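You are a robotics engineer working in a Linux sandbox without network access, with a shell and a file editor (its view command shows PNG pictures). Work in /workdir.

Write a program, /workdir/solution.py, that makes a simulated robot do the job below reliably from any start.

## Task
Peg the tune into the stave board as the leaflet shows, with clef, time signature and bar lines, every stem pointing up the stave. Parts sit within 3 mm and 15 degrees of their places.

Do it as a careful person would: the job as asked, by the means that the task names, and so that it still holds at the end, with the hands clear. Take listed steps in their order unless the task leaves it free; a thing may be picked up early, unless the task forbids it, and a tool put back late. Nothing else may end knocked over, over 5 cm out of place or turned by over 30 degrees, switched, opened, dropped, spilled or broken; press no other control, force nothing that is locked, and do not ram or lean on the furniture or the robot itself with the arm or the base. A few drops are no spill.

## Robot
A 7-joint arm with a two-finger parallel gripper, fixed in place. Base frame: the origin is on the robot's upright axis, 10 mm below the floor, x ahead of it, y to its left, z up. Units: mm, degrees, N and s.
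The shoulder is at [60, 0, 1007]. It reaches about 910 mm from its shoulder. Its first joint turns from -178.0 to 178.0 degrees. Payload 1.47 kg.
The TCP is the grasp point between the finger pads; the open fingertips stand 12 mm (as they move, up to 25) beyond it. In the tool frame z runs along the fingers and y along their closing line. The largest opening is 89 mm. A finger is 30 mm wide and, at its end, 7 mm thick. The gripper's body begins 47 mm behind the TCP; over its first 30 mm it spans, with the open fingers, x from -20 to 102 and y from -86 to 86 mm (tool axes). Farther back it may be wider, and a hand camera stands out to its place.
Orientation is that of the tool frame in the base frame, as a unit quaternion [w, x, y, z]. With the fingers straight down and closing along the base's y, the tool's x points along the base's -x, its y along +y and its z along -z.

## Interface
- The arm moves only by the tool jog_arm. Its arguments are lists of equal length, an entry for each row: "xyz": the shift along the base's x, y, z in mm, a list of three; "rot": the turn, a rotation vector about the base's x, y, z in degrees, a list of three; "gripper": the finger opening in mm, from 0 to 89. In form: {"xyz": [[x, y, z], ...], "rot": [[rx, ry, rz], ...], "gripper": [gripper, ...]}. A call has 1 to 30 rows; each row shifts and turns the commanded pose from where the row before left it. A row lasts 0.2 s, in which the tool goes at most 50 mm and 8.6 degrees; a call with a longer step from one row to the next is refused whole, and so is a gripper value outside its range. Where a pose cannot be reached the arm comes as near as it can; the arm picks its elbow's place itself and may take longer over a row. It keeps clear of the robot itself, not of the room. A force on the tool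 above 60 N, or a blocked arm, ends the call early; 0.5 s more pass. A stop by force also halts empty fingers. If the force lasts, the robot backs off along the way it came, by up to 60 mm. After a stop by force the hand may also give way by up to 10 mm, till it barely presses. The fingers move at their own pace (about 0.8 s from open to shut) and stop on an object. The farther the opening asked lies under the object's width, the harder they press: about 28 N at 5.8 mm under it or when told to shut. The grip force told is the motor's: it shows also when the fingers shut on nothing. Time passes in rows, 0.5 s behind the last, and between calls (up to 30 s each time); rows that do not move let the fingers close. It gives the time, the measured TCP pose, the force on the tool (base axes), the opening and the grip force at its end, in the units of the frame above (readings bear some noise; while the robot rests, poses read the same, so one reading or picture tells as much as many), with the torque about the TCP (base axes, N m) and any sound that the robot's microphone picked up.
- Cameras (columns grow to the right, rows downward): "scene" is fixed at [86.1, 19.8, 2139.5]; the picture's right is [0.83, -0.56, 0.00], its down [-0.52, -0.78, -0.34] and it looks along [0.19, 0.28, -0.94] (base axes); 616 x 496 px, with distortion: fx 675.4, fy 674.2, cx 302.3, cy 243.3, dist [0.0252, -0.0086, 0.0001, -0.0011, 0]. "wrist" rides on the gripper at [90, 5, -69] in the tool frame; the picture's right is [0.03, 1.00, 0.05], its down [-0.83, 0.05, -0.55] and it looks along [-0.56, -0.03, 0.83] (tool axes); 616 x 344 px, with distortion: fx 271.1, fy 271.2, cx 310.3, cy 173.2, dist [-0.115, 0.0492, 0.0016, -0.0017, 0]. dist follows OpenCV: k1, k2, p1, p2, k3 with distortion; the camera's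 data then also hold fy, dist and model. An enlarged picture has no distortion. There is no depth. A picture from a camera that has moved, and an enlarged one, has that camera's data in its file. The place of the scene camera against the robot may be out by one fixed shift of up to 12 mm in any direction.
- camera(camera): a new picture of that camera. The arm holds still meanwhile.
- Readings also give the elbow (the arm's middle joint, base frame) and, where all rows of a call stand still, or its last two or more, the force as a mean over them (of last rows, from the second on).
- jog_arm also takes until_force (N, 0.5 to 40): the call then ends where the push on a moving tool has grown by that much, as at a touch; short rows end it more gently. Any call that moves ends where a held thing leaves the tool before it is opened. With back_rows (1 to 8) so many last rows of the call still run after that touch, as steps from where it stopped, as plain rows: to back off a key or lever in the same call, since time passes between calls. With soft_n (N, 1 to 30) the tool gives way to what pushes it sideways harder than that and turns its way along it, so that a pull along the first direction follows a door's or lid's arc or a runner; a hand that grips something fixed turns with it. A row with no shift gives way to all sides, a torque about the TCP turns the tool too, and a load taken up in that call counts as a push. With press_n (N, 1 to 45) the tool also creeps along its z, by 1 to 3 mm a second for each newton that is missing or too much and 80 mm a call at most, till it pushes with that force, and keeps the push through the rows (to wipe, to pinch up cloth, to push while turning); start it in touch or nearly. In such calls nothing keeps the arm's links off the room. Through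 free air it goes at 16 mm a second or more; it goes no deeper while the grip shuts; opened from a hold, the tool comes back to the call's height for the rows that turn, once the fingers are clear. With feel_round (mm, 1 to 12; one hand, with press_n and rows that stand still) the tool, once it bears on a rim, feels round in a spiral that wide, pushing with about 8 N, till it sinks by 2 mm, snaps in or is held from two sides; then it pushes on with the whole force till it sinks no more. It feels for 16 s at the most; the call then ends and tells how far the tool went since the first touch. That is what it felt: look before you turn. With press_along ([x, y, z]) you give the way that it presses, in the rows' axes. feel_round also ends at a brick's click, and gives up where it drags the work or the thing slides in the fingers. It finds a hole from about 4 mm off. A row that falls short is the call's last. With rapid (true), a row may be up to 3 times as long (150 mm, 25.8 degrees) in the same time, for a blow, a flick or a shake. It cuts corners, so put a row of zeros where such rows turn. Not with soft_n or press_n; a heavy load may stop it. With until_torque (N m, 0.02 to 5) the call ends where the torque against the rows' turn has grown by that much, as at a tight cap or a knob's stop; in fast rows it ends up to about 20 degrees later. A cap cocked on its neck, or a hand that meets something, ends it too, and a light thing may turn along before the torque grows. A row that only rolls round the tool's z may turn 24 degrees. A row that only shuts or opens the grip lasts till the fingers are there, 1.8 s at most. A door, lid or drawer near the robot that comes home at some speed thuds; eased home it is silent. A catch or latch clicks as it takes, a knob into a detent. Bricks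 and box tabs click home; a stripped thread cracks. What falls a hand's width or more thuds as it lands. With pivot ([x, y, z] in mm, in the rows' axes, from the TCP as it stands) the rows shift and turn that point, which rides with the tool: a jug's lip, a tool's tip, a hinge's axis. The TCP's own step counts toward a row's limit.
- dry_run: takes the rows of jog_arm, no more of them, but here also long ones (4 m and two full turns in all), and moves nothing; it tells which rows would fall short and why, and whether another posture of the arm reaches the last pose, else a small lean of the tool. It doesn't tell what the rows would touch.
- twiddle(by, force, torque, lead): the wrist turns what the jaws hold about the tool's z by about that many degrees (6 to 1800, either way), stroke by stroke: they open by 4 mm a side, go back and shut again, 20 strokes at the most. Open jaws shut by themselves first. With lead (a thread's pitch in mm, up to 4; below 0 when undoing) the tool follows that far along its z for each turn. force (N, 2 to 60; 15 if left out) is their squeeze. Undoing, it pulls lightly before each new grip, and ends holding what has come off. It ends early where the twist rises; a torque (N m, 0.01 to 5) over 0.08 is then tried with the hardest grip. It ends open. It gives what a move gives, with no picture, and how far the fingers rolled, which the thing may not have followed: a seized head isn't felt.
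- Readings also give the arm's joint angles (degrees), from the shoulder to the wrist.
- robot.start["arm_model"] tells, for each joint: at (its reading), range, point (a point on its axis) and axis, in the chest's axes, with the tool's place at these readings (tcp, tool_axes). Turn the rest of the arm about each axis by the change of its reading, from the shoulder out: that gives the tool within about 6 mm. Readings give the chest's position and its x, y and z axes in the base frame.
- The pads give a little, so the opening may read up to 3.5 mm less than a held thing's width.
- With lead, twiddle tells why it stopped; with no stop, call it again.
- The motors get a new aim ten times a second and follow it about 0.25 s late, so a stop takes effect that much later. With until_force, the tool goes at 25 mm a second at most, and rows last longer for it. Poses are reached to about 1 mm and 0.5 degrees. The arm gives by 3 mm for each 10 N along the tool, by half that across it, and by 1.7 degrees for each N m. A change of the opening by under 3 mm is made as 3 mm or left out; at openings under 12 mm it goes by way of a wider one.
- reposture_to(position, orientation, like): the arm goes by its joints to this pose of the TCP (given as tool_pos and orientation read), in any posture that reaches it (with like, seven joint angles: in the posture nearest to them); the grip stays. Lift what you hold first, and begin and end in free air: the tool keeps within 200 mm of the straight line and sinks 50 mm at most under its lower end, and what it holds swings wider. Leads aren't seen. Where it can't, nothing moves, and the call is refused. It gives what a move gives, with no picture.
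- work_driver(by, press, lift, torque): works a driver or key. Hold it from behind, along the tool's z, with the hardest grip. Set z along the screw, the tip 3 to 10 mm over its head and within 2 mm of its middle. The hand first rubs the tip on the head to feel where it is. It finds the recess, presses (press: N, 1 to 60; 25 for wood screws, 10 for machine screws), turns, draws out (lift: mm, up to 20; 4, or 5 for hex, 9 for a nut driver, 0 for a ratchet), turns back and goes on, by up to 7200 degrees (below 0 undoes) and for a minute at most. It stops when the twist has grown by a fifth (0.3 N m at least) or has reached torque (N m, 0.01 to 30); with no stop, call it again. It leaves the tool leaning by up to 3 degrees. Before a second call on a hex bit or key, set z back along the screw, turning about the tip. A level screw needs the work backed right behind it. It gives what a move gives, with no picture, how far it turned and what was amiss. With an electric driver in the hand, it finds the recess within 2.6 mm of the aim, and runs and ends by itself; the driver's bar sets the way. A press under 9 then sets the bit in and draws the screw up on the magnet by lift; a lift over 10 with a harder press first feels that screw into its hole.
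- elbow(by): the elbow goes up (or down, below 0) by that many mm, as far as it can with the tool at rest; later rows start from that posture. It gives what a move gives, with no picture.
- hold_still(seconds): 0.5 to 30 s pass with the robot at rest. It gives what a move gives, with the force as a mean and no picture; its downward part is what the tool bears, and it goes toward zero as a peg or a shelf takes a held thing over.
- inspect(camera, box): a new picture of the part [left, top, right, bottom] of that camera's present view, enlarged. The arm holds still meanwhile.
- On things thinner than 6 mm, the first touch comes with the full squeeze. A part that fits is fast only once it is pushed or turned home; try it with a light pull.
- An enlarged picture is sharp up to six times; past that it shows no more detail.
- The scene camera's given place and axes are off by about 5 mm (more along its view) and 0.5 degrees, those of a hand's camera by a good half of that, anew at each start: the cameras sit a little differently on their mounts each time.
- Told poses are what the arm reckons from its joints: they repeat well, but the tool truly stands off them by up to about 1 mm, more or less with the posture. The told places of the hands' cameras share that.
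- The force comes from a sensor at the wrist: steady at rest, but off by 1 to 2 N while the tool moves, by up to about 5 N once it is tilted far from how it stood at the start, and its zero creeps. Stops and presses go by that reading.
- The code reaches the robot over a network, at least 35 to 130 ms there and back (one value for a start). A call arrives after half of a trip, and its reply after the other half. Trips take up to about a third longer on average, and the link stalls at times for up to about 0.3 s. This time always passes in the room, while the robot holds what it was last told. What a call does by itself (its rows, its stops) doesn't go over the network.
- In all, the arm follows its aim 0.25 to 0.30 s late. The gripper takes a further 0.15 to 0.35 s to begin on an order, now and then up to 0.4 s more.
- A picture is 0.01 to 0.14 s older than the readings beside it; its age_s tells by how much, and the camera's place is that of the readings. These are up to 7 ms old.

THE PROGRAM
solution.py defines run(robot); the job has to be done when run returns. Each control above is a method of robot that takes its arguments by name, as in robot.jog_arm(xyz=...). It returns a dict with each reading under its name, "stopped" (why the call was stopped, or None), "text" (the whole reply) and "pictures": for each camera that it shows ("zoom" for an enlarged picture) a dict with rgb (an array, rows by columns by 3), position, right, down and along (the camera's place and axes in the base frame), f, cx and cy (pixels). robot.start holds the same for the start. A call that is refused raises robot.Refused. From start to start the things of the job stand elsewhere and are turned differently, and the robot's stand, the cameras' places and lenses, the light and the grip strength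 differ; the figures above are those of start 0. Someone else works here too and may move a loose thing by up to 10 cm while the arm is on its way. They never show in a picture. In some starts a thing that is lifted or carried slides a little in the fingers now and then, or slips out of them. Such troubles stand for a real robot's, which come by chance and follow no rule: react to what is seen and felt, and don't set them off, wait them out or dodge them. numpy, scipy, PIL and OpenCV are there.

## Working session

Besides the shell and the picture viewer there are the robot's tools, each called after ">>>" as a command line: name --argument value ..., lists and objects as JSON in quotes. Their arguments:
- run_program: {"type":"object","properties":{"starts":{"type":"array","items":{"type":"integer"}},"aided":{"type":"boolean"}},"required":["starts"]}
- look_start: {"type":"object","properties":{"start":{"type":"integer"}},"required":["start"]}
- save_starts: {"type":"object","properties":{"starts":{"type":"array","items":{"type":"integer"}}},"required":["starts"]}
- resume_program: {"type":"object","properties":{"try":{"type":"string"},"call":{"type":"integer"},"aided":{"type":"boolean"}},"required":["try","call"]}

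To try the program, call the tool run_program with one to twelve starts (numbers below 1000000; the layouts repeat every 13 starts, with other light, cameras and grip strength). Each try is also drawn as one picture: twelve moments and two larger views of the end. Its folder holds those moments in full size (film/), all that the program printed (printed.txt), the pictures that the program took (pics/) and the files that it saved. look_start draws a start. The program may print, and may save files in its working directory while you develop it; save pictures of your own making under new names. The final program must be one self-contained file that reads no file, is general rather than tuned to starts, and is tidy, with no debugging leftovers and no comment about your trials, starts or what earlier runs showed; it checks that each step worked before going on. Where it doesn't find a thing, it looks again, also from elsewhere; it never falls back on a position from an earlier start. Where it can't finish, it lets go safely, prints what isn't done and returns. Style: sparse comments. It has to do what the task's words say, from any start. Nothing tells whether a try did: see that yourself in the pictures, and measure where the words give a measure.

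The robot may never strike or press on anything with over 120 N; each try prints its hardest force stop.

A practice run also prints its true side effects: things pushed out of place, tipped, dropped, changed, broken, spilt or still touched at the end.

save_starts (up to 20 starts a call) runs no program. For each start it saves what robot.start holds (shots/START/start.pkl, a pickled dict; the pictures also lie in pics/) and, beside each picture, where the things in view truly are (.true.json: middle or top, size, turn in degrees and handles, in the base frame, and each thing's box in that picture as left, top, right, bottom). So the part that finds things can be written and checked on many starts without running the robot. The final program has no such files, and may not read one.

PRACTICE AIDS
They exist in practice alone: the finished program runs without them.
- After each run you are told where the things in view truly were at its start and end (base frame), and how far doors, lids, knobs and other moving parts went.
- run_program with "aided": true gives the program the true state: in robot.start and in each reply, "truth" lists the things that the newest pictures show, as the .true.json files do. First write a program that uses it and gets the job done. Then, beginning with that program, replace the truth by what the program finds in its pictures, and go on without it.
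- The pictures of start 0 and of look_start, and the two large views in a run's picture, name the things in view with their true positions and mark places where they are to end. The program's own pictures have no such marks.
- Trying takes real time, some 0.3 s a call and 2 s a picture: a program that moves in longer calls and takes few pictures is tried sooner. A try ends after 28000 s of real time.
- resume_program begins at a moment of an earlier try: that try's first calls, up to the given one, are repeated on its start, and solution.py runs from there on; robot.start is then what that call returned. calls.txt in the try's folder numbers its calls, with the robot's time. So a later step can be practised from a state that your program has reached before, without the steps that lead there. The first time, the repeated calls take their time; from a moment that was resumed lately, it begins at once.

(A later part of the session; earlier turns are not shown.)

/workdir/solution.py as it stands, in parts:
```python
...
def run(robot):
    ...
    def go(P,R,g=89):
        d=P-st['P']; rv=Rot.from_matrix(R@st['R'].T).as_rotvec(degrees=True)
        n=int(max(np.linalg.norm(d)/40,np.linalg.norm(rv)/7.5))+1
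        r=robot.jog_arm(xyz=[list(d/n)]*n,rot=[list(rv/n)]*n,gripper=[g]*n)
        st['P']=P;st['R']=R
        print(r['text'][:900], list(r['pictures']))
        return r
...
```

>>> run_program --starts '[0]' --aided true

```text
start 0: the program ran to its end; ended at 45 s after 50 calls; force stops 0; side effects: none; picture: runs/003_start0/film.png
truly, at the start (base frame, mm): quarter note middle [118.0, 586.0, 753.0], turned -37.0 degrees; quarter note middle [-13.0, 672.0, 739.0], turned 10.0 degrees; quarter note middle [283.0, 369.0, 747.0], turned -5.0 degrees; quarter note middle [146.0, 491.0, 747.0], turned 11.0 degrees; half note middle [547.0, 294.0, 747.0], turned 134.0 degrees; half note middle [214.0, 430.0, 742.0], turned 158.0 degrees; quarter note middle [245.0, 564.0, 752.0], turned -165.0 degrees; quarter note middle [292.0, 523.0, 748.0], turned -101.0 degrees; quarter note middle [704.0, 202.0, 739.0], turned -108.0 degrees; quarter note middle [623.0, 146.0, 752.0], turned 123.0 degrees; whole note middle [53.0, 555.0, 742.0], turned -101.0 degrees; treble clef middle [658.0, 322.0, 752.0], turned -42.0 degrees; time signature middle [135.0, 791.0, 741.0], turned -28.0 degrees; bar line middle [201.0, 728.0, 753.0], turned 138.0 degrees; bar line middle [227.0, 704.0, 753.0], turned 139.0 degrees; bar line middle [697.0, 287.0, 753.0], turned 138.0 degrees
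truly, at the end (base frame, mm): quarter note middle [118.0, 586.0, 753.0], turned -37.0 degrees; quarter note middle [-13.0, 672.0, 739.0], turned 10.0 degrees; quarter note middle [283.0, 369.0, 747.0], turned -5.0 degrees; quarter note middle [146.0, 491.0, 747.0], turned 11.0 degrees; half note middle [547.0, 294.0, 747.0], turned 134.0 degrees; half note middle [214.0, 430.0, 742.0], turned 158.0 degrees; quarter note middle [245.0, 564.0, 752.0], turned -165.0 degrees; quarter note middle [292.0, 523.0, 748.0], turned -101.0 degrees; quarter note middle [704.0, 202.0, 739.0], turned -108.0 degrees; whole note middle [53.0, 555.0, 742.0], turned -101.0 degrees; treble clef middle [658.0, 322.0, 752.0], turned -42.0 degrees; time signature middle [135.0, 791.0, 741.0], turned -28.0 degrees; bar line middle [201.0, 728.0, 753.0], turned 138.0 degrees; bar line middle [227.0, 704.0, 753.0], turned 139.0 degrees; bar line middle [697.0, 287.0, 753.0], turned 138.0 degrees; stave board middle [447.0, 535.0, 748.0], turned -42.0 degrees
.0, 1.0]] []
{'position': array([216. , 584.5, 956.9]), 'right': array([-0.7613,  0.647 , -0.043 ]), 'down': array([0.5796, 0.7087, 0.4022]), 'along': array([ 0.2907,  0.2812, -0.9145]), 'f': 547.5, 'cx': -58.8, 'cy': 146.6, 'age_s': 0.053, 'rgb': (346, 616, 3)}
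time_s: 41.6
tool_pos: [335.0, 575.1, 885.4]
orientation: [-0.08, -0.404, 0.911, -0.034]
contact_force: [-0.2, -0.3, 0.1]
wrist_torque: [0.05, -0.02, -0.01]
finger_gap: 88.8
finger_force: 0.1
joint angles: [32.4, 76.2, 89.7, 54.3, -71.9, 105.2, -139.1]
elbow: [272.2, 196.9, 1077.1]
joints allow a turn about the tool's z of: [320.0, -30.0]
chest position: [-0.1, 0.0, 1007.0]
chest axes: [[1.0, 0.0, 0.0], [0.0, 1.0, 0.0], [0.0, 0.0, 1.0]] []
{'position': array([282.8, 521.1, 968.9]), 'right': array([-0.761 ,  0.6474, -0.042 ]), 'down': array([0.5801, 0.708 , 0.4029]), 'along': array([ 0.2905,  0.2822, -0.9144]), 'f': 547.5, 'cx': -58.8, 'cy': 146.6, 'age_s': 0.046, 'rgb': (346, 616, 3)}
time_s: 42.5
tool_pos: [359.5, 551.2, 884.8]
orientation: [-0.08, -0.405, 0.91, -0.033]
contact_force: [-0.6, -0.4, 0.2]
wrist_torque: [0.06, -0.06, 0.01]
finger_gap: 88.8
finger_force: 0.1
joint angles: [26.7, 75.8, 89.8, 59.0, -71.1, 104.7, -140.2]
elbow: [289.9, 175.0, 1079.0]
joints allow a turn about the tool's z of: [320.0, -30.0]
chest position: [-0.2, 0.1, 1007.0]
chest axes: [[1.0, 0.0001, 0.0001], [-0.0001, 1.0, 0.0], [-0.0001, 0.0, 1.0]] []
{'position': array([308. , 497.2, 968.5]), 'right': array([-0.7609,  0.6476, -0.0422]), 'down': array([0.5804, 0.7082, 0.4019]), 'along': array([ 0.2902,  0.2813, -0.9148]), 'f': 547.5, 'cx': -58.8, 'cy': 144.5, 'age_s': 0.043, 'rgb': (346, 616, 3)}
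time_s: 45.4
tool_pos: [627.2, 313.6, 884.6]
orientation: [-0.08, -0.404, 0.911, -0.034]
contact_force: [-0.1, -0.7, 0.0]
wrist_torque: [0.1, -0.01, -0.01]
finger_gap: 88.8
finger_force: 0.1
joint angles: [3.8, 80.3, 98.4, 47.1, -87.6, 112.6, -175.6]
elbow: [343.0, 71.0, 1063.9]
out of reach, approached as far as the arm can: row 10 (row 10: joint 7 at its end (1 is at the shoulder); short by 36.0 mm and 0.0 degrees)
joints allow a turn about the tool's z of: [350.0, 0.0]
chest position: [-0.1, 0.0, 1007.0]
chest axes: [[1.0, -0.0001, 0.0], [0.0001, 1.0, 0.0], [0.0, 0.0, 1.0]] []
{'position': array([574. , 260.1, 968.3]), 'right': array([-0.7611,  0.6473, -0.0425]), 'down': array([0.5803, 0.7088, 0.4012]), 'along': array([ 0.2898,  0.2807, -0.915 ]), 'f': 564.1, 'cx': 471.0, 'cy': 165.4, 'age_s': 0.025, 'rgb': (346, 616, 3)}
```

```bash
cd /workdir && head -c 7000 runs/003_start0/printed.txt; ls runs/003_start0 runs/003_start0/pics runs/003_start0/film; cat runs/003_start0/calls.txt | head -12
```

```text
[{'name': 'quarter note', 'centre': [118.0, 586.0, 753.0], 'size': [18.0, 54.0, 25.0], 'yaw': -37.0, 'tilt': 1, 'foot_top_z': [740.0, 766.0]}, {'name': 'quarter note', 'centre': [-13.0, 672.0, 739.0], 'size': [18.0, 54.0, 25.0], 'yaw': 10.0, 'tilt': 90, 'foot_top_z': [730.0, 748.0]}, {'name': 'quarter note', 'centre': [283.0, 369.0, 747.0], 'size': [18.0, 54.0, 25.0], 'yaw': -5.0, 'tilt': 90, 'foot_top_z': [738.0, 756.0]}, {'name': 'quarter note', 'centre': [146.0, 491.0, 747.0], 'size': [18.0, 54.0, 25.0], 'yaw': 11.0, 'tilt': 90, 'foot_top_z': [738.0, 756.0]}, {'name': 'half note', 'centre': [547.0, 294.0, 747.0], 'size': [18.0, 54.0, 25.0], 'yaw': 134.0, 'tilt': 90, 'foot_top_z': [738.0, 756.0]}, {'name': 'half note', 'centre': [214.0, 430.0, 742.0], 'size': [18.0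, 54.0, 25.0], 'yaw': 158.0, 'tilt': 180, 'foot_top_z': [730.0, 755.0]}, {'name': 'quarter note', 'centre': [245.0, 564.0, 752.0], 'size': [18.0, 54.0, 25.0], 'yaw': -165.0, 'tilt': 3, 'foot_top_z': [738.0, 766.0]}, {'name': 'quarter note', 'centre': [292.0, 523.0, 748.0], 'size': [18.0, 54.0, 25.0], 'yaw': -101.0, 'tilt': 17, 'foot_top_z': [729.0, 766.0]}, {'name': 'quarter note', 'centre': [704.0, 202.0, 739.0], 'size': [18.0, 54.0, 25.0], 'yaw': -108.0, 'tilt': 90, 'foot_top_z': [730.0, 748.0]}, {'name': 'quarter note', 'centre': [623.0, 146.0, 752.0], 'size': [18.0, 54.0, 25.0], 'yaw': 123.0, 'tilt': 90, 'foot_top_z': [726.0, 778.0]}, {'name': 'whole note', 'centre': [53.0, 555.0, 742.0], 'size': [18.0, 15.0, 25.0], 'yaw': -101.0, 'tilt': 0, 'foot_top_z': [730.0, 755.0]}, {'name': 'treble clef', 'centre': [658.0, 322.0, 752.0], 'size': [31.0, 106.0, 23.0], 'yaw': -42.0, 'tilt': 0, 'foot_top_z': [740.0, 764.0]}, {'name': 'time signature', 'centre': [135.0, 791.0, 741.0], 'size': [21.0, 77.0, 23.0], 'yaw': -28.0, 'tilt': 0, 'foot_top_z': [730.0, 753.0]}, {'name': 'bar line', 'centre': [201.0, 728.0, 753.0], 'size': [5.0, 79.0, 25.0], 'yaw': 138.0, 'tilt': 0, 'foot_top_z': [740.0, 766.0]}, {'name': 'bar line', 'centre': [227.0, 704.0, 753.0], 'size': [5.0, 79.0, 25.0], 'yaw': 139.0, 'tilt': 0, 'foot_top_z': [740.0, 766.0]}, {'name': 'bar line', 'centre': [697.0, 287.0, 753.0], 'size': [5.0, 79.0, 25.0], 'yaw': 138.0, 'tilt': 0, 'foot_top_z': [740.0, 766.0]}]
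2.37 times; it has an f, cx and cy of its own {'position': array([  86.1,   19.8, 2139.5]), 'right': array([ 0.8309, -0.5565,  0.    ]), 'down': array([-0.524 , -0.7824, -0.3365]), 'along': array([ 0.1873,  0.2796, -0.9417]), 'f': 1601.7, 'cx': 313.1, 'cy': 364.8, 'age_s': 0.036, 'rgb': (500, 616, 3)}
time_s: 3.3
tool_pos: [104.7, 574.7, 880.8]
orientation: [-0.079, -0.406, 0.91, -0.037]
contact_force: [-0.2, -0.3, -0.1]
wrist_torque: [0.05, -0.02, 0.0]
finger_gap: 88.8
finger_force: 0.1
joint angles: [91.5, 32.0, -10.4, 86.5, 11.6, 70.8, -150.6]
elbow: [64.0, 199.2, 1228.1]
joints allow a turn about the tool's z of: [180.0, -30.0]
chest position: [-0.1, 0.0, 1007.0]
chest axes: [[1.0, 0.0, 0.0], [0.0, 1.0, 0.0], [0.0, 0.0, 1.0]] []
{'position': array([ 51.4, 521.4, 964.7]), 'right': array([-0.7654,  0.6418, -0.0474]), 'down': array([0.5741, 0.7142, 0.4003]), 'along': array([ 0.2908,  0.2792, -0.9152]), 'f': 931.6, 'cx': 308.6, 'cy': 177.5, 'age_s': 0.028, 'rgb': (346, 616, 3)}
time_s: 5.6
tool_pos: [-25.4, 661.0, 865.9]
orientation: [-0.079, -0.406, 0.91, -0.037]
contact_force: [0.0, -0.3, -0.1]
wrist_torque: [0.05, 0.0, 0.0]
finger_gap: 88.8
finger_force: 0.0
joint angles: [97.9, 55.0, -6.6, 50.1, 12.6, 82.5, -136.8]
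elbow: [28.9, 267.9, 1132.1]
joints allow a turn about the tool's z of: [200.0, -40.0]
chest position: [-0.1, 0.0, 1007.0]
chest axes: [[1.0, 0.0, 0.0], [0.0, 1.0, 0.0], [0.0, 0.0, 1.0]] []
{'position': array([-78.7, 607.6, 950. ]), 'right': array([-0.7655,  0.6418, -0.0472]), 'down': array([0.5743, 0.7144, 0.3998]), 'along': array([ 0.2903,  0.279 , -0.9154]), 'f': 931.6, 'cx': 305.2, 'cy': 177.5, 'age_s': 0.041, 'rgb': (346, 616, 3)}
time_s: 9.3
tool_pos: [269.9, 357.7, 872.9]
orientation: [-0.08, -0.406, 0.91, -0.037]
contact_force: [-0.3, -0.4, 0.0]
wrist_torque: [0.06, -0.04, 0.0]
finger_gap: 88.8
finger_force: 0.1
joint angles: [77.6, 4.3, -19.1, 127.0, 3.5, 58.9, -171.8]
elbow: [92.0, 66.1, 1295.1]
joints allow a turn about the tool's z of: [350.0, 0.0]
chest position: [-0.1, 0.0, 1007.0]
chest axes: [[1.0, 0.0, 0.0], [0.0, 1.0, 0.0], [0.0, 0.0, 1.0]] []
{'position': array([216.7, 304.3, 956.7]), 'right': array([-0.7656,  0.6416, -0.0474]), 'down': array([0.5742, 0.7147, 0.3993]), 'along': array([ 0.2901,  0.2785, -0.9156]), 'f': 932.4, 'cx': 305.3, 'cy': 174.0, 'age_s': 0.05, 'rgb': (346, 616, 3)}
time_s: 11.1
tool_pos: [133.4, 480.4, 873.6]
orientation: [-0.08, -0.405, 0.91, -0.038]
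contact_force: [0.3, -0.1, 0.0]
wrist_torque: [0.02, 0.03, 0.0]
finger_gap: 88.8
finger_force: 0.1
joint angles: [91.0, 16.0, -12.7, 111.7, 9.4, 61.9, -154.6]
elbow: [69.1, 130.0, 1274.9]
joints allow a turn about the tool's z of: [310.0, -20.0]
chest position: [-0.1, 0.0, 1007.0]
chest axes: [[1.0, 0.0001, 0.0], [-0.0001, 1.0, 0.0], [0.0, 0.0, 1.0]] []
{'position': array([ 78.8, 427.5, 957.1]), 'right': array([-0.7656,  0.6415, -0.0485]), 'down': array([0.5738, 0.7151, 0.3993]), 'along': array([ 0.2908,  0.2779, -0.9155]), 'f': 932.4, 'cx': 308.6, 'cy': 174.0, 'age_s': 0.032, 'rgb': (346, 616, 3)}
time_s: 15.0
tool_pos: [532.4, 284.7, 873.1]
orientation: [-0.08, -0.406, 0.91, -0.037]
contact_force: [-0.3, -0.3, -0.1]
wrist_torque: [0.04, -0.03, 0.0]
finger_gap: 88.8
finger_force: 0.0
joint angles: [-7.9, 40.4, 53.2, 91.3, -33.8, 76.1, -175.2]
elbow: [276.9, 11.9, 1210.1]
joints allow a turn about the tool's z of: [360.0, -10.0]
chest position: [-0.1, 0.0, 1007.0]
chest axes: [[1.0, 0.0, 0.0], [0.0, 1.0, 0.0], [0.0, 0.0, 1.0]] []
{'position': array([479.1, 231.1, 956.9]), 'right': array([-0.7656,  0.6415, -0.0475]), 'down': array([0.5742, 0.7148, 0.3994]), 'along': array([ 0.2901,  0.2784, -0.9156]), 'f': 932.4, 'cx': 315.8, 'cy': 174.0, 'age_s': 0.041, 'rgb': (346, 616, 3)}
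time_s: 18.3
tool_pos: [200.9, 419.4, 867.6]
orientation: [-0.08, -0.406, 0.91, -0.037]
contact_force: [-0.2, -0.3, 0.3]
wrist_torque: [0.04, -0.03, -0.01]
finger_gap: 88.8
finger_force: 0.0
joint angles: [4.3, 23.9, 70.3, 121.1, -20.6, 61.7, -141.8]
elbow: [190.9, 58.7, 1268.1]
joints allow a turn about the tool's z of: [330.0, -60.0]
chest position: [-0.1, 0.0, 1007.0]
chest axes: [[1.0, 0.0, 0.0], [0.0, 1.0, 0.0], [0.0, 0.0, 1.0]] []
{'position': array([147.7, 365.9, 951.4]), 'right': array([-0.7653,  0.642 , -0.0471]), 'down': array([0.5746, 0.7143, 0.3995]), 'along': array([ 0.2901,  0.2787, -0.9156]), 'f': 932.4, 'cx': 308.6, 'cy': 174.0, 'age_s': 0.042, 'rgb': (346, 616, 3)}
time_s: 19.8
tool_pos: [232.3, 553.3, 877.5]
orientation: [-0.081, -0.406, 0.91, -0.037]
contact_force: [0.0, -0.4, -0.1]
wrist_torque: [0.05, 0.01, -0.01]
finger_gap: 88.8
finger_force: 0.0
joint angles: [34.3, 46.1, 53.7, 82.7, -30.9, 77.9, -137.7]
elbow: [228.2, 166.0, 1188.0]
joints allow a turn aruns/003_start0:
calls.txt
film
film.png
pics
printed.txt
solution.py

runs/003_start0/film:
00_0s.png
01_6s.png
02_6s.png
03_11s.png
04_18s.png
05_25s.png
06_25s.png
07_32s.png
08_40s.png
09_45s.png
10_45s.png
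11_45s.png

runs/003_start0/pics:
000_scene.json
000_scene.png
000_wrist.json
000_wrist.png
001_zoom.json
001_zoom.png
002_zoom.json
002_zoom.png
004_wrist.json
004_wrist.png
005_zoom.json
005_zoom.png
008_wrist.json
008_wrist.png
009_zoom.json
009_zoom.png
011_wrist.json
011_wrist.png
012_zoom.json
012_zoom.png
015_wrist.json
015_wrist.png
016_zoom.json
016_zoom.png
018_wrist.json
018_wrist.png
019_zoom.json
019_zoom.png
022_wrist.json
022_wrist.png
023_zoom.json
023_zoom.png
025_wrist.json
025_wrist.png
026_zoom.json
026_zoom.png
028_wrist.json
028_wrist.png
029_zoom.json
029_zoom.png
032_wrist.json
032_wrist.png
033_zoom.json
033_zoom.png
035_wrist.json
035_wrist.png
036_zoom.json
036_zoom.png
039_wrist.json
039_wrist.png
040_zoom.json
040_zoom.png
042_wrist.json
042_wrist.png
043_zoom.json
043_zoom.png
046_wrist.json
046_wrist.png
047_zoom.json
047_zoom.png
049_wrist.json
049_wrist.png
050_zoom.json
050_zoom.png
052_wrist.json
052_wrist.png
053_zoom.json
053_zoom.png
056_wrist.json
056_wrist.png
057_zoom.json
057_zoom.png
1 0.1 s inspect
2 0.1 s inspect
3 3.3 s jog_arm
4 3.4 s camera
5 3.4 s inspect
6 5.6 s jog_arm
7 5.7 s camera
8 5.7 s inspect
9 9.3 s jog_arm
10 9.4 s camera
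11 9.5 s inspect
12 11.1 s jog_arm
```

View /workdir/runs/003_start0/film.png

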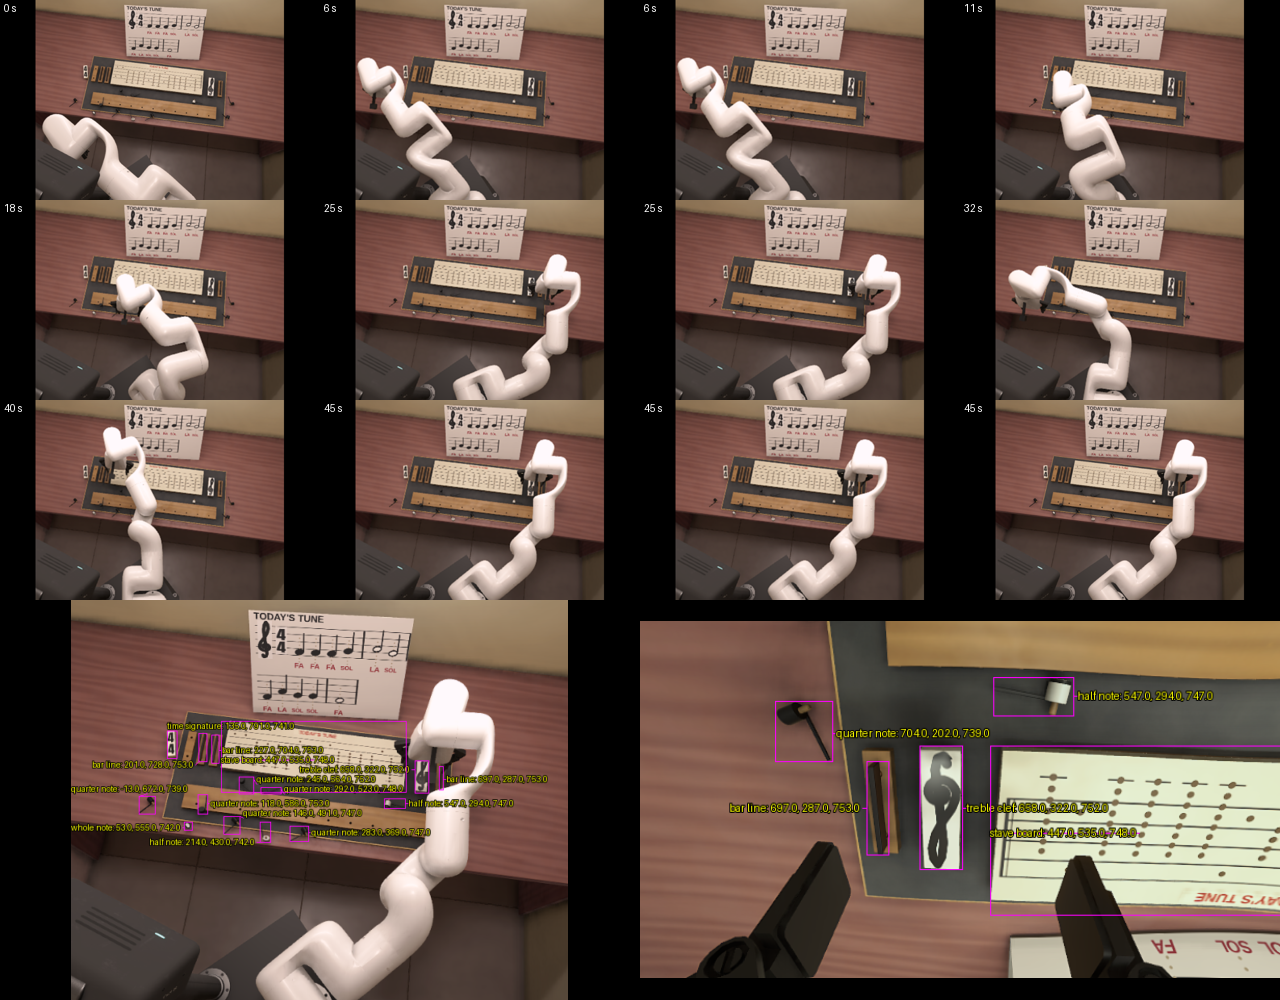

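```bash
cd /workdir && cat > tmp/mont.py <<'EOF'
import cv2,numpy as np,sys,glob,os
def mont(files,out,cols=4,crop=None,scale=1.0,gamma=1.0):
    ims=[]
    for f in files:
        i=cv2.imread(f) if isinstance(f,str) else f
        if crop: i=i[crop[1]:crop[3],crop[0]:crop[2]]
        if gamma!=1: i=(255*(i/255.)**gamma).astype(np.uint8)
        if scale!=1: i=cv2.resize(i,None,fx=scale,fy=scale,interpolation=cv2.INTER_AREA if scale<1 else cv2.INTER_CUBIC)
        i=i.copy()
        if isinstance(f,str): cv2.putText(i,os.path.basename(f)[:-4],(3,14),0,.45,(0,255,255),1)
        ims.append(i)
    h=max(i.shape[0] for i in ims);w=max(i.shape[1] for i in ims)
    rows=(len(ims)+cols-1)//cols
    M=np.zeros((rows*h,cols*w,3),np.uint8)
    for k,i in enumerate(ims): M[k//cols*h:k//cols*h+i.shape[0],k%cols*w:k%cols*w+i.shape[1]]=i
    cv2.imwrite(out,M)
EOF
python3 -c "
import sys,glob; sys.path.insert(0,'tmp')
from mont import mont
f=sorted(glob.glob('runs/003_start0/pics/*zoom.png'))
mont(f[2:],'tmp/m1.png',4,(108,0,508,346),1,0.7)
mont(f[:2],'tmp/m2.png',2)
"
```

```text
(no output)
```

View /workdir/tmp/m1.png

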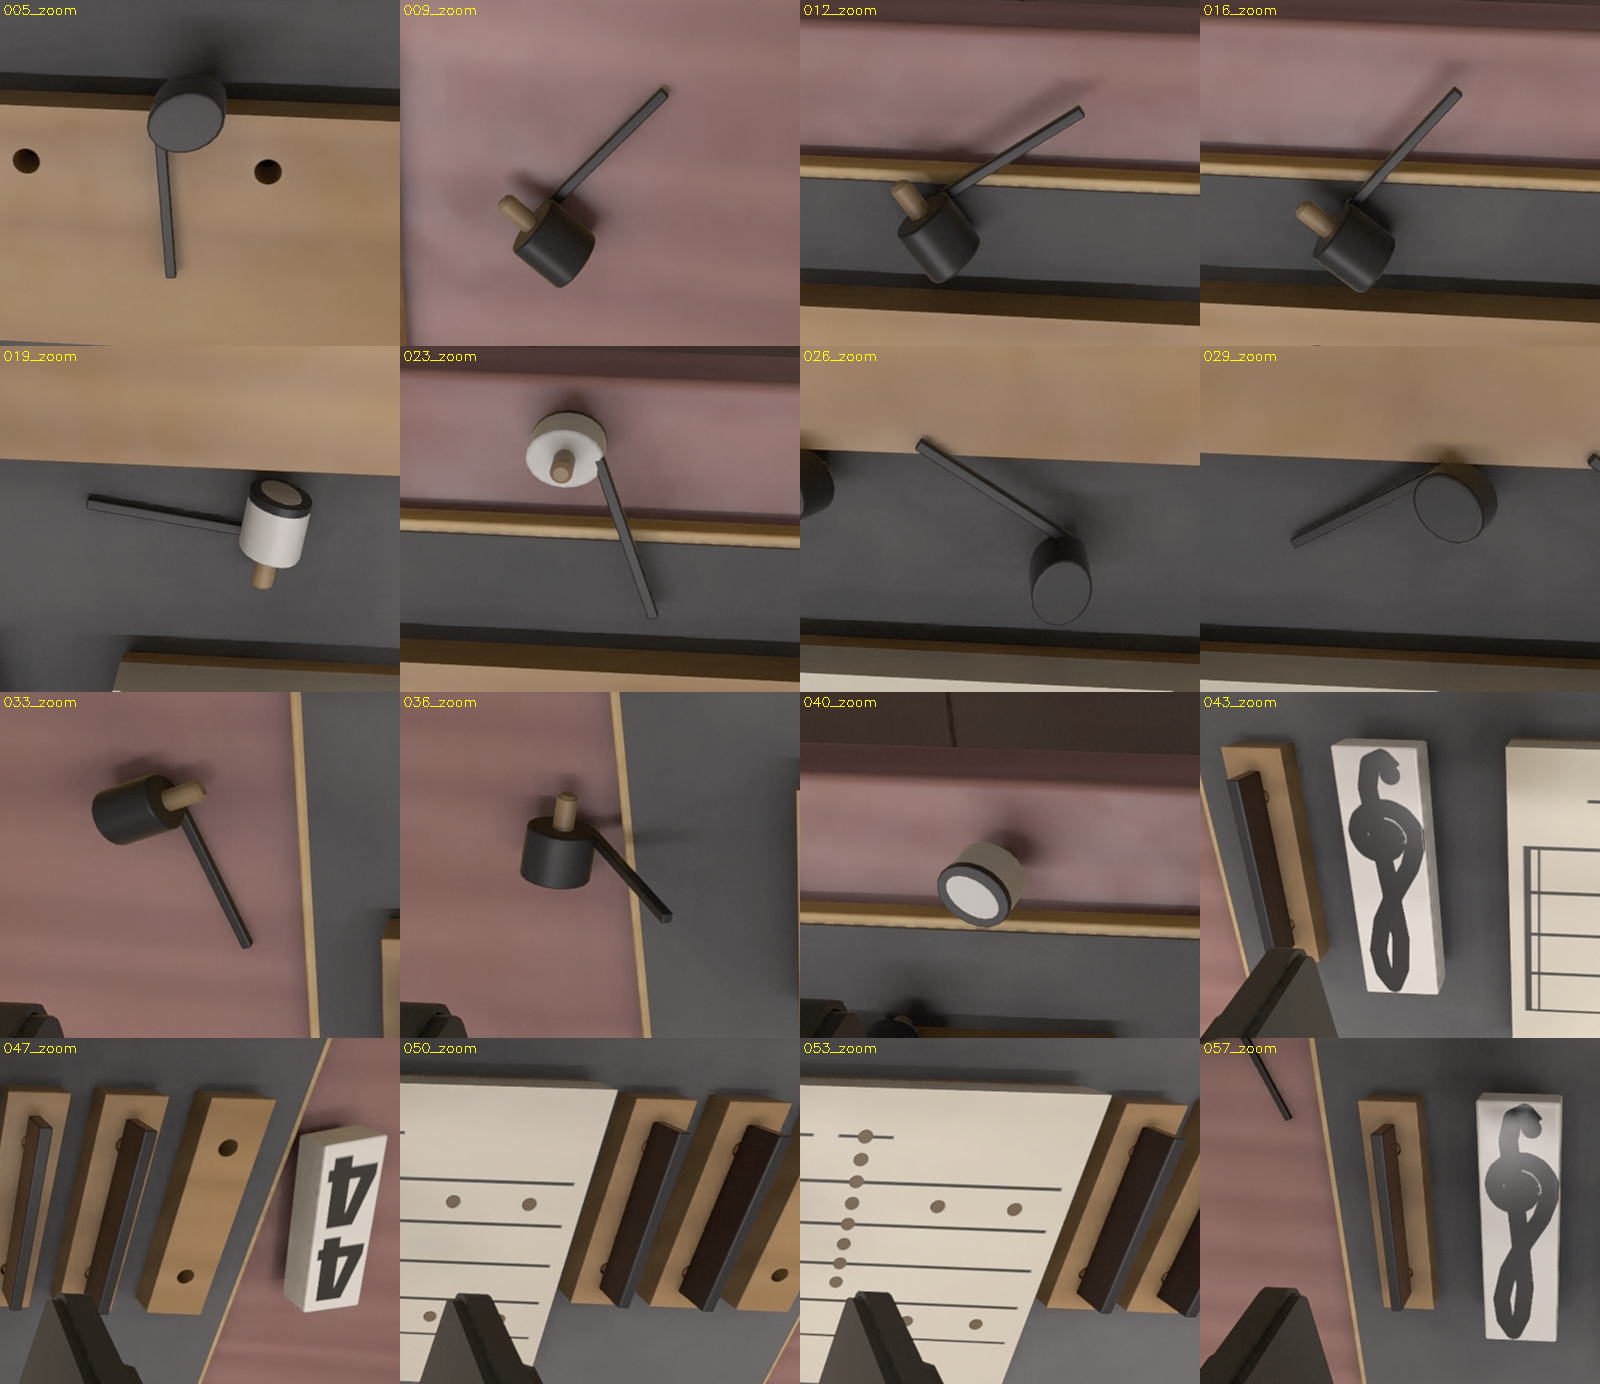

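View /workdir/tmp/m2.png

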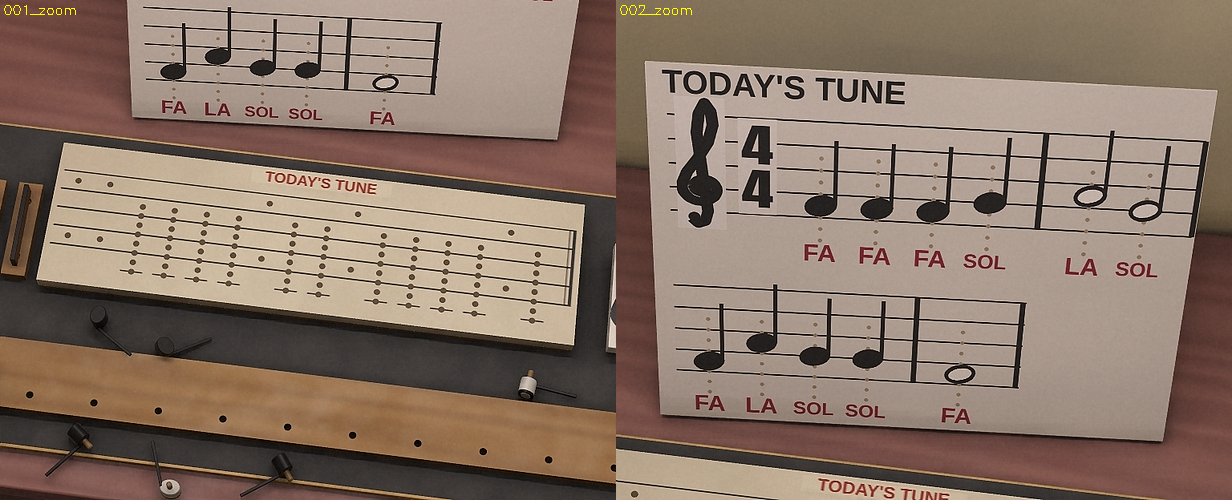

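>>> save_starts --starts '[20,21,22,23,25,26,27,28,29,30,32,33,34,35,36,38,1300,1301,1302,1303]'

```text
shots/20: start.pkl, pics/000_scene.true.json, pics/000_wrist.true.json
shots/21: start.pkl, pics/000_scene.true.json, pics/000_wrist.true.json
shots/22: start.pkl, pics/000_scene.true.json, pics/000_wrist.true.json
start 23: the simulator could not run this start; take another
shots/25: start.pkl, pics/000_scene.true.json, pics/000_wrist.true.json
shots/26: start.pkl, pics/000_scene.true.json, pics/000_wrist.true.json
shots/27: start.pkl, pics/000_scene.true.json, pics/000_wrist.true.json
shots/28: start.pkl, pics/000_scene.true.json, pics/000_wrist.true.json
start 29: the simulator could not run this start; take another
start 30: the simulator could not run this start; take another
shots/32: start.pkl, pics/000_scene.true.json, pics/000_wrist.true.json
shots/33: start.pkl, pics/000_scene.true.json, pics/000_wrist.true.json
shots/34: start.pkl, pics/000_scene.true.json, pics/000_wrist.true.json
start 35: the simulator could not run this start; take another
start 36: the simulator could not run this start; take another
shots/38: start.pkl, pics/000_scene.true.json, pics/000_wrist.true.json
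shots/1300: start.pkl, pics/000_scene.true.json, pics/000_wrist.true.json
shots/1301: start.pkl, pics/000_scene.true.json, pics/000_wrist.true.json
shots/1302: start.pkl, pics/000_scene.true.json, pics/000_wrist.true.json
shots/1303: start.pkl, pics/000_scene.true.json, pics/000_wrist.true.json
```

```bash
cd /workdir && python3 -c "
import json,glob,pickle,os,numpy as np
ss=[s for s in map(int,os.listdir('shots')) if os.path.exists(f'shots/{s}/start.pkl')]
for s in sorted(ss,key=lambda s:(s%13,s)):
    t=json.load(open(f'shots/{s}/pics/000_scene.true.json'))['things']
    d=[np.hypot(th['centre'][0]-60,th['centre'][1]) for th in t]
    print(s%13,s,len(t),' '.join('%s%d'%(th['name'][0]+th['name'][1],th['tilt']) for th in t),'| r %d %d'%(min(d),max(d)), [th['size'] for th in t if th['name'] in('treble clef','stave board')])
"
```

```text
0 0 16 qu1 qu90 qu90 qu90 ha90 ha180 qu3 qu17 qu90 qu90 wh0 tr0 ti0 ba0 ba0 ba0 | r 431 794 [[31.0, 106.0, 23.0]]
0 13 16 qu1 qu90 qu90 qu90 ha90 ha90 qu3 qu19 qu90 qu90 wh0 tr0 ti0 ba0 ba0 ba0 | r 420 794 [[31.0, 106.0, 23.0]]
0 26 16 qu1 qu90 qu90 qu90 ha90 ha180 qu3 qu17 qu90 qu90 wh0 tr0 ti0 ba0 ba0 ba0 | r 437 794 [[31.0, 106.0, 23.0]]
0 1300 16 qu1 qu90 qu90 qu90 ha90 ha97 qu3 qu18 qu90 qu90 wh0 tr0 ti0 ba0 ba0 ba0 | r 433 794 [[31.0, 106.0, 23.0]]
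1 1 16 qu90 qu90 qu90 qu90 ha97 ha4 qu3 qu3 qu90 qu90 wh0 tr0 ti0 ba0 ba0 ba0 | r 313 696 [[30.0, 104.0, 23.0]]
1 14 16 qu90 qu90 qu90 qu90 ha97 ha4 qu4 qu3 qu90 qu90 wh0 tr0 ti0 ba0 ba0 ba0 | r 310 697 [[30.0, 104.0, 23.0]]
1 27 16 qu90 qu90 qu90 qu90 ha97 ha3 qu3 qu90 qu90 qu90 wh0 tr0 ti0 ba0 ba0 ba0 | r 315 698 [[30.0, 104.0, 23.0]]
1 1301 16 qu90 qu90 qu90 qu90 ha90 ha4 qu90 qu3 qu90 qu90 wh0 tr0 ti0 ba0 ba0 ba0 | r 306 694 [[30.0, 104.0, 23.0]]
2 2 16 qu90 qu90 qu90 qu90 ha98 ha90 qu3 qu90 qu4 qu4 wh0 tr0 ti0 ba0 ba0 ba0 | r 387 771 [[32.0, 108.0, 24.0]]
2 15 16 qu90 qu90 qu90 qu90 ha97 ha90 qu3 qu90 qu4 qu4 wh0 tr0 ti0 ba0 ba0 ba0 | r 387 775 [[32.0, 108.0, 24.0]]
2 28 16 qu90 qu90 qu90 qu90 ha98 ha90 qu3 qu90 qu4 qu4 wh0 tr0 ti0 ba0 ba0 ba0 | r 388 777 [[32.0, 108.0, 24.0]]
2 1302 16 qu90 qu90 qu90 qu55 ha98 ha90 qu3 qu90 qu4 qu4 wh0 tr0 ti0 ba0 ba0 ba0 | r 387 774 [[32.0, 108.0, 24.0]]
3 3 16 qu18 qu90 qu90 qu97 ha90 ha90 qu90 qu90 qu90 qu90 wh0 tr16 ti90 ba0 ba0 ba0 | r 256 685 [[30.0, 103.0, 22.0]]
3 16 16 qu17 qu90 qu90 ha90 ha90 qu90 qu90 qu90 qu90 wh0 tr16 ti90 ba0 ba0 ba0 st0 | r 258 688 [[30.0, 103.0, 22.0]]
3 1303 16 qu17 qu90 qu90 qu98 ha90 ha90 qu90 qu90 qu90 qu90 wh0 tr17 ti90 ba0 ba0 ba0 | r 258 687 [[30.0, 103.0, 22.0]]
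4 17 16 qu90 qu90 qu4 qu6 ha13 ha90 qu90 qu90 qu90 qu90 wh0 tr0 ti0 ba0 ba0 ba0 | r 413 849 [[32.0, 110.0, 24.0]]
6 6 16 qu90 qu90 qu90 qu1 ha4 ha90 qu90 qu90 qu90 qu4 wh0 tr0 ti0 ba0 ba0 ba7 | r 242 596 [[32.0, 109.0, 24.0]]
6 19 16 qu90 qu98 qu90 qu8 ha4 ha90 qu90 qu1 qu90 qu4 wh0 tr0 ti0 ba0 ba0 ba7 | r 252 599 [[32.0, 109.0, 24.0]]
6 32 16 qu90 qu90 qu90 qu90 ha90 qu90 qu90 qu5 wh0 tr0 ti0 ba0 ba0 ba7 st0 st0 | r 238 601 [[32.0, 109.0, 24.0], [518.0, 148.0, 20.0]]
7 7 16 qu90 qu90 qu90 qu90 ha90 ha90 qu90 qu89 qu90 qu97 wh0 tr0 ti86 ba0 ba0 ba0 | r 415 812 [[30.0, 103.0, 22.0]]
7 20 16 qu90 qu90 qu90 qu90 ha90 ha90 qu90 qu91 qu180 qu97 wh0 tr0 ti180 ba0 ba0 ba0 | r 416 812 [[30.0, 103.0, 22.0]]
7 33 16 qu90 qu90 qu90 qu90 ha90 ha90 qu90 qu90 qu180 qu98 wh0 tr0 ti0 ba0 ba0 ba0 | r 411 810 [[30.0, 103.0, 22.0]]
8 8 16 qu90 qu90 qu0 qu98 ha98 ha90 qu90 qu90 qu7 qu4 wh0 tr0 ti0 ba0 ba0 ba0 | r 326 707 [[30.0, 104.0, 23.0]]
8 21 16 qu90 qu90 qu0 qu90 ha180 ha90 qu90 qu90 qu90 qu3 wh0 tr0 ti0 ba0 ba0 ba0 | r 306 707 [[30.0, 104.0, 23.0]]
8 34 16 qu90 qu90 qu0 qu97 ha90 ha90 qu90 qu90 qu90 qu3 wh0 tr0 ti0 ba0 ba0 ba0 | r 324 707 [[30.0, 104.0, 23.0]]
9 9 16 qu20 qu90 qu90 qu1 ha90 ha90 qu98 qu90 qu1 qu90 wh0 tr0 ti0 ba0 ba0 ba0 | r 297 684 [[30.0, 102.0, 22.0]]
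9 22 16 qu90 qu90 qu90 qu1 ha90 ha90 qu97 qu90 qu1 qu90 wh0 tr0 ti0 ba0 ba0 ba0 | r 281 684 [[30.0, 102.0, 22.0]]
10 10 16 qu90 qu90 qu90 qu3 ha90 qu90 qu90 qu90 qu90 wh0 tr0 ti0 ba0 ba0 ba0 st0 | r 357 713 [[30.0, 102.0, 22.0]]
12 12 16 qu90 qu90 qu3 qu0 ha90 ha90 qu90 qu3 qu90 qu180 wh0 tr0 ti3 ba0 ba0 ba0 | r 380 783 [[32.0, 108.0, 24.0]]
12 25 16 qu90 qu90 qu3 qu0 ha90 ha90 qu90 qu3 qu90 qu90 wh0 tr0 ti3 ba0 ba0 ba0 | r 380 776 [[32.0, 108.0, 24.0]]
12 38 16 qu90 qu90 qu3 qu0 ha90 ha90 qu90 qu3 qu90 qu90 wh0 tr0 ti3 ba0 ba0 ba0 | r 380 775 [[32.0, 108.0, 24.0]]
```

```bash
mkdir -p /workdir/src /workdir/exp && cd /workdir && cat > exp/lib0.py <<'EOF'
import numpy as np, cv2, pickle, time
from scipy.spatial.transform import Rotation
def rot(v): return Rotation.from_rotvec(v, degrees=True).as_matrix()
def rotvec(R): return Rotation.from_matrix(R).as_rotvec(degrees=True)
def Rx(a): return rot([a,0,0])
def Ry(a): return rot([0,a,0])
def Rz(a): return rot([0,0,a])
DOWN=np.diag([1.,-1,-1])
def pose(r):
    w,x,y,z=r['orientation']
    return np.array(r['tool_pos'],float), Rotation.from_quat([x,y,z,w]).as_matrix()
def proj(c,P):
    d=np.array(P,float)-c['position']
    x,y,z=d@c['right'],d@c['down'],d@c['along']
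    x=x/z;y=y/z
    k=c.get('dist',np.zeros(5)); r=x*x+y*y; s=1+k[0]*r+k[1]*r*r
    xd=x*s+2*k[2]*x*y+k[3]*(r+2*x*x); yd=y*s+k[2]*(r+2*y*y)+2*k[3]*x*y
    return np.stack([c['f']*xd+c['cx'],c.get('fy',c['f'])*yd+c['cy']],-1)
class Kin:
    def __init__(s,start):
        m=start['arm_model']; o=np.array(start['chest position'])
        s.at=np.array(m['at']); s.lo,s.hi=np.array(m['range']).T
        s.pt=np.array(m['point'])+o; s.ax=np.array(m['axis']); s.ax/=np.linalg.norm(s.ax,axis=1)[:,None]
        s.tcp=np.array(m['tcp'])+o; s.R0=np.array(m['tool_axes']).T
    def fk(s,q):
        R=np.eye(3);t=np.zeros(3);ps=[];axs=[]
        for i in range(7):
            p=R@s.pt[i]+t; ps.append(p); axs.append(R@s.ax[i])
            R=R@rot(s.ax[i]*(q[i]-s.at[i])); t=p-R@s.pt[i]
        return R@s.tcp+t,R@s.R0,np.array(ps),np.array(axs)
    def ik(s,P,R):
        w=P-R[:,2]*240
        az=np.degrees(np.arctan2(w[1],w[0]-60)); yaw=np.degrees(np.arctan2(R[1,1],R[0,1]))+90
        q=np.array([az,20,0,90,0,70,(az-yaw+180)%360-180.])
        for it in range(60):
            p,Rc,ps,axs=s.fk(q)
            e=np.r_[(P-p)/300,np.radians(rotvec(R@Rc.T))]
            J=np.c_[np.cross(axs,p-ps)/300,axs].T; J[:,2]=0
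            dq=J.T@np.linalg.solve(J@J.T+0.003*np.eye(6),e)
            q=np.clip(q+np.clip(np.degrees(dq),-15,15),s.lo,s.hi)
        return q,np.linalg.norm(P-p)
class Rec:
    def __init__(s,robot):
        s.r=robot; s.log=[]; s.start=robot.start; s.Refused=robot.Refused; s.last=robot.start
        s.P,s.R=pose(robot.start); s.g=89; s.kin=Kin(robot.start); s.pics=[]
        w=robot.start['pictures']['wrist']; s.w=dict(w)
        for k in ('right','down','along'): s.w[k]=s.R.T@w[k]
        s.w['position']=s.R.T@(w['position']-s.P)
    def go(s,P,R=None,g=None,step=40,extra=0,show=False,**kw):
        R=s.R if R is None else R; s.g=s.g if g is None else g
        d=np.array(P,float)-s.P; rv=rotvec(R@s.R.T)
        n=int(max(np.linalg.norm(d)/step,np.linalg.norm(rv)/7.5))+1
        r=s.r.jog_arm(xyz=[list(d/n)]*n+[[0,0,0]]*extra,rot=[list(rv/n)]*n+[[0,0,0]]*extra,gripper=[s.g]*(n+extra),**kw)
        s.P=np.array(P,float);s.R=R; s.last=r
        if r['stopped'] or kw or 'out of reach' in r['text']: s.P,s.R=pose(r)
        if show or r['stopped'] or 'out of reach' in r['text']: s.show()
        return r
    def show(s,tag=''):
        print(tag,' | '.join(l for l in s.last['text'].split('\n') if not l.startswith(('chest','elbow','joints allow'))),'STOP',s.last['stopped'])
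    def jump(s,P,R):
        q,e=s.kin.ik(P,R); x,y,z,w=Rotation.from_matrix(R).as_quat()
        try: r=s.r.reposture_to(position=list(map(float,P)),orientation=[w,x,y,z],like=list(q))
        except s.Refused as ex:
            print('refused',ex,q,e); return None
        s.P=np.array(P,float);s.R=R; s.last=r
        print('jump',q.round(0),round(e,1),r['joint angles'],(pose(r)[0]-P).round(1),r['time_s'],r['stopped'])
        return r
    def zoom(s,X,k,cam='wrist',tag=''):
        if cam=='wrist':
            P,R=pose(s.last); c=s.w; u,v=proj(c,R.T@(np.array(X)-P))
        else:
            c=s.start['pictures']['scene']; u,v=proj(c,X)
        H,W=c['rgb'].shape[:2]; w=W/k/2;h=H/k/2
        u=np.clip(u,w,W-w);v=np.clip(v,h,H-h)
        r=s.r.inspect(camera=cam,box=[int(u-w),int(v-h),int(u+w),int(v+h)])
        z=dict(r['pictures']['zoom']); z['tool']=pose(s.last); z['tag']=tag; z['cam']=cam; z['truth']=r.get('truth'); z['gap']=s.last['finger_gap']; z['q']=s.last['joint angles']
        s.pics.append(z); return z
    def shot(s,cam='wrist',tag=''):
        r=s.r.camera(camera=cam)
        z=dict(r['pictures'][cam]); z['tool']=pose(s.last); z['tag']=tag; z['cam']=cam; z['truth']=r.get('truth'); z['gap']=s.last['finger_gap']; z['q']=s.last['joint angles']
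        s.pics.append(z); return z
    def view_pose(s,X,yaw,pitch,dist,up=0):
        R=Rz(yaw)@DOWN@Ry(pitch)
        ray=s.w['along']-np.tan(np.radians(up))*s.w['down']; ray=ray/np.linalg.norm(ray)
        return np.array(X)-R@(ray*dist+s.w['position']),R
    def save(s,name='pics.pkl'):
        out=[]
        for p in s.pics:
            p=dict(p); p['png']=cv2.imencode('.png',p.pop('rgb'))[1]; out.append(p)
        pickle.dump(out,open(name,'wb'))
EOF
cat > exp/e1.py <<'EOF'
def run(robot):
    a=Rec(robot)
    try:
        B=np.array([447,535,758.]); RB=Rz(-42)
        b=lambda x,y,z=0: B+RB@np.array([x,y,z])
        for x,yaw,pitch,dist in [(-170,48,25,260),(-170,138,10,240),(-60,138,25,240),(-60,-42,25,240),(0,48,30,330),(60,-42,0,220),(60,138,0,220),(170,48,25,260),(170,-60,25,200),(170,170,25,260)]:
            if a.jump(*a.view_pose(b(x,0),yaw,pitch,dist,8)) is None: continue
            a.shot(tag='board'); a.zoom(b(x,0),2.5,tag='boardz')
        for x,y in [(-330,0),(-330,-160),(-160,-150),(0,-150),(160,-150),(330,-160),(330,0)]:
            for yaw in (0,110):
                if a.jump(*a.view_pose(b(x,y,-10),yaw,15,280,8)) is None: continue
                a.zoom(b(x,y,-10),2,tag='tray')
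        # finger shape by touch
        spot=b(-120,-125,30)
        a.jump(spot+[0,0,80],Rz(-42)@DOWN)
        for g in (89,60,40,25,16,0):
            a.go(a.P,g=g,extra=5); a.shot(tag='fing')
        for g,tilts in ((16,(0,10,-10,20,-20,30,45,60)),(0,(0,)),(30,(0,)),(50,(0,)),(75,(0,)),(89,(0,))):
            for t in tilts:
                R=Rz(-42 if g<40 else 48)@DOWN@Ry(-t)
                low=24*np.cos(np.radians(t))+15*abs(np.sin(np.radians(t))) if g<60 else 18
                P=b(-120,-140,-8+low+8)-R[:,2]*[20,20,0]
                a.go(P+[0,0,20],R,g); a.go(P)
                r=a.go(P-[0,0,18],step=0.7,until_force=3)
                r=robot.hold_still(seconds=0.5); a.last=r; a.P,a.R=pose(r)
                print('TOUCH',g,t,r['tool_pos'],r['contact_force'],r['wrist_torque'],rotvec(a.R@R.T).round(2))
                if t in (60,-20,0) and g==16: a.zoom(a.P-a.R[:,2]*60,4,'scene',tag='hand')
                a.go(a.P+[0,0,25])
                a.show('up')
    finally:
        a.save()
EOF
cat exp/lib0.py exp/e1.py > solution.py
```

```text
(no output)
```

```bash
cd /workdir && python3 -c "
exec(open('exp/lib0.py').read())
for t in (25,-25):
    R=DOWN@Ry(t); print(t,R[:,0],R[:,2],R@np.array([-.56,0,.83]))
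"
```

```text
25 [0.90630779 0.         0.42261826] [ 0.42261826  0.         -0.90630779] [-0.1567592   0.         -0.98890169]
-25 [ 0.90630779  0.         -0.42261826] [-0.42261826  0.         -0.90630779] [-0.85830552  0.         -0.51556924]
```

```bash
cd /workdir && sed -i 's/@DOWN@Ry(-t)/@DOWN@Ry(t)/' exp/e1.py && cat exp/lib0.py exp/e1.py > solution.py
```

```text
(no output)
```

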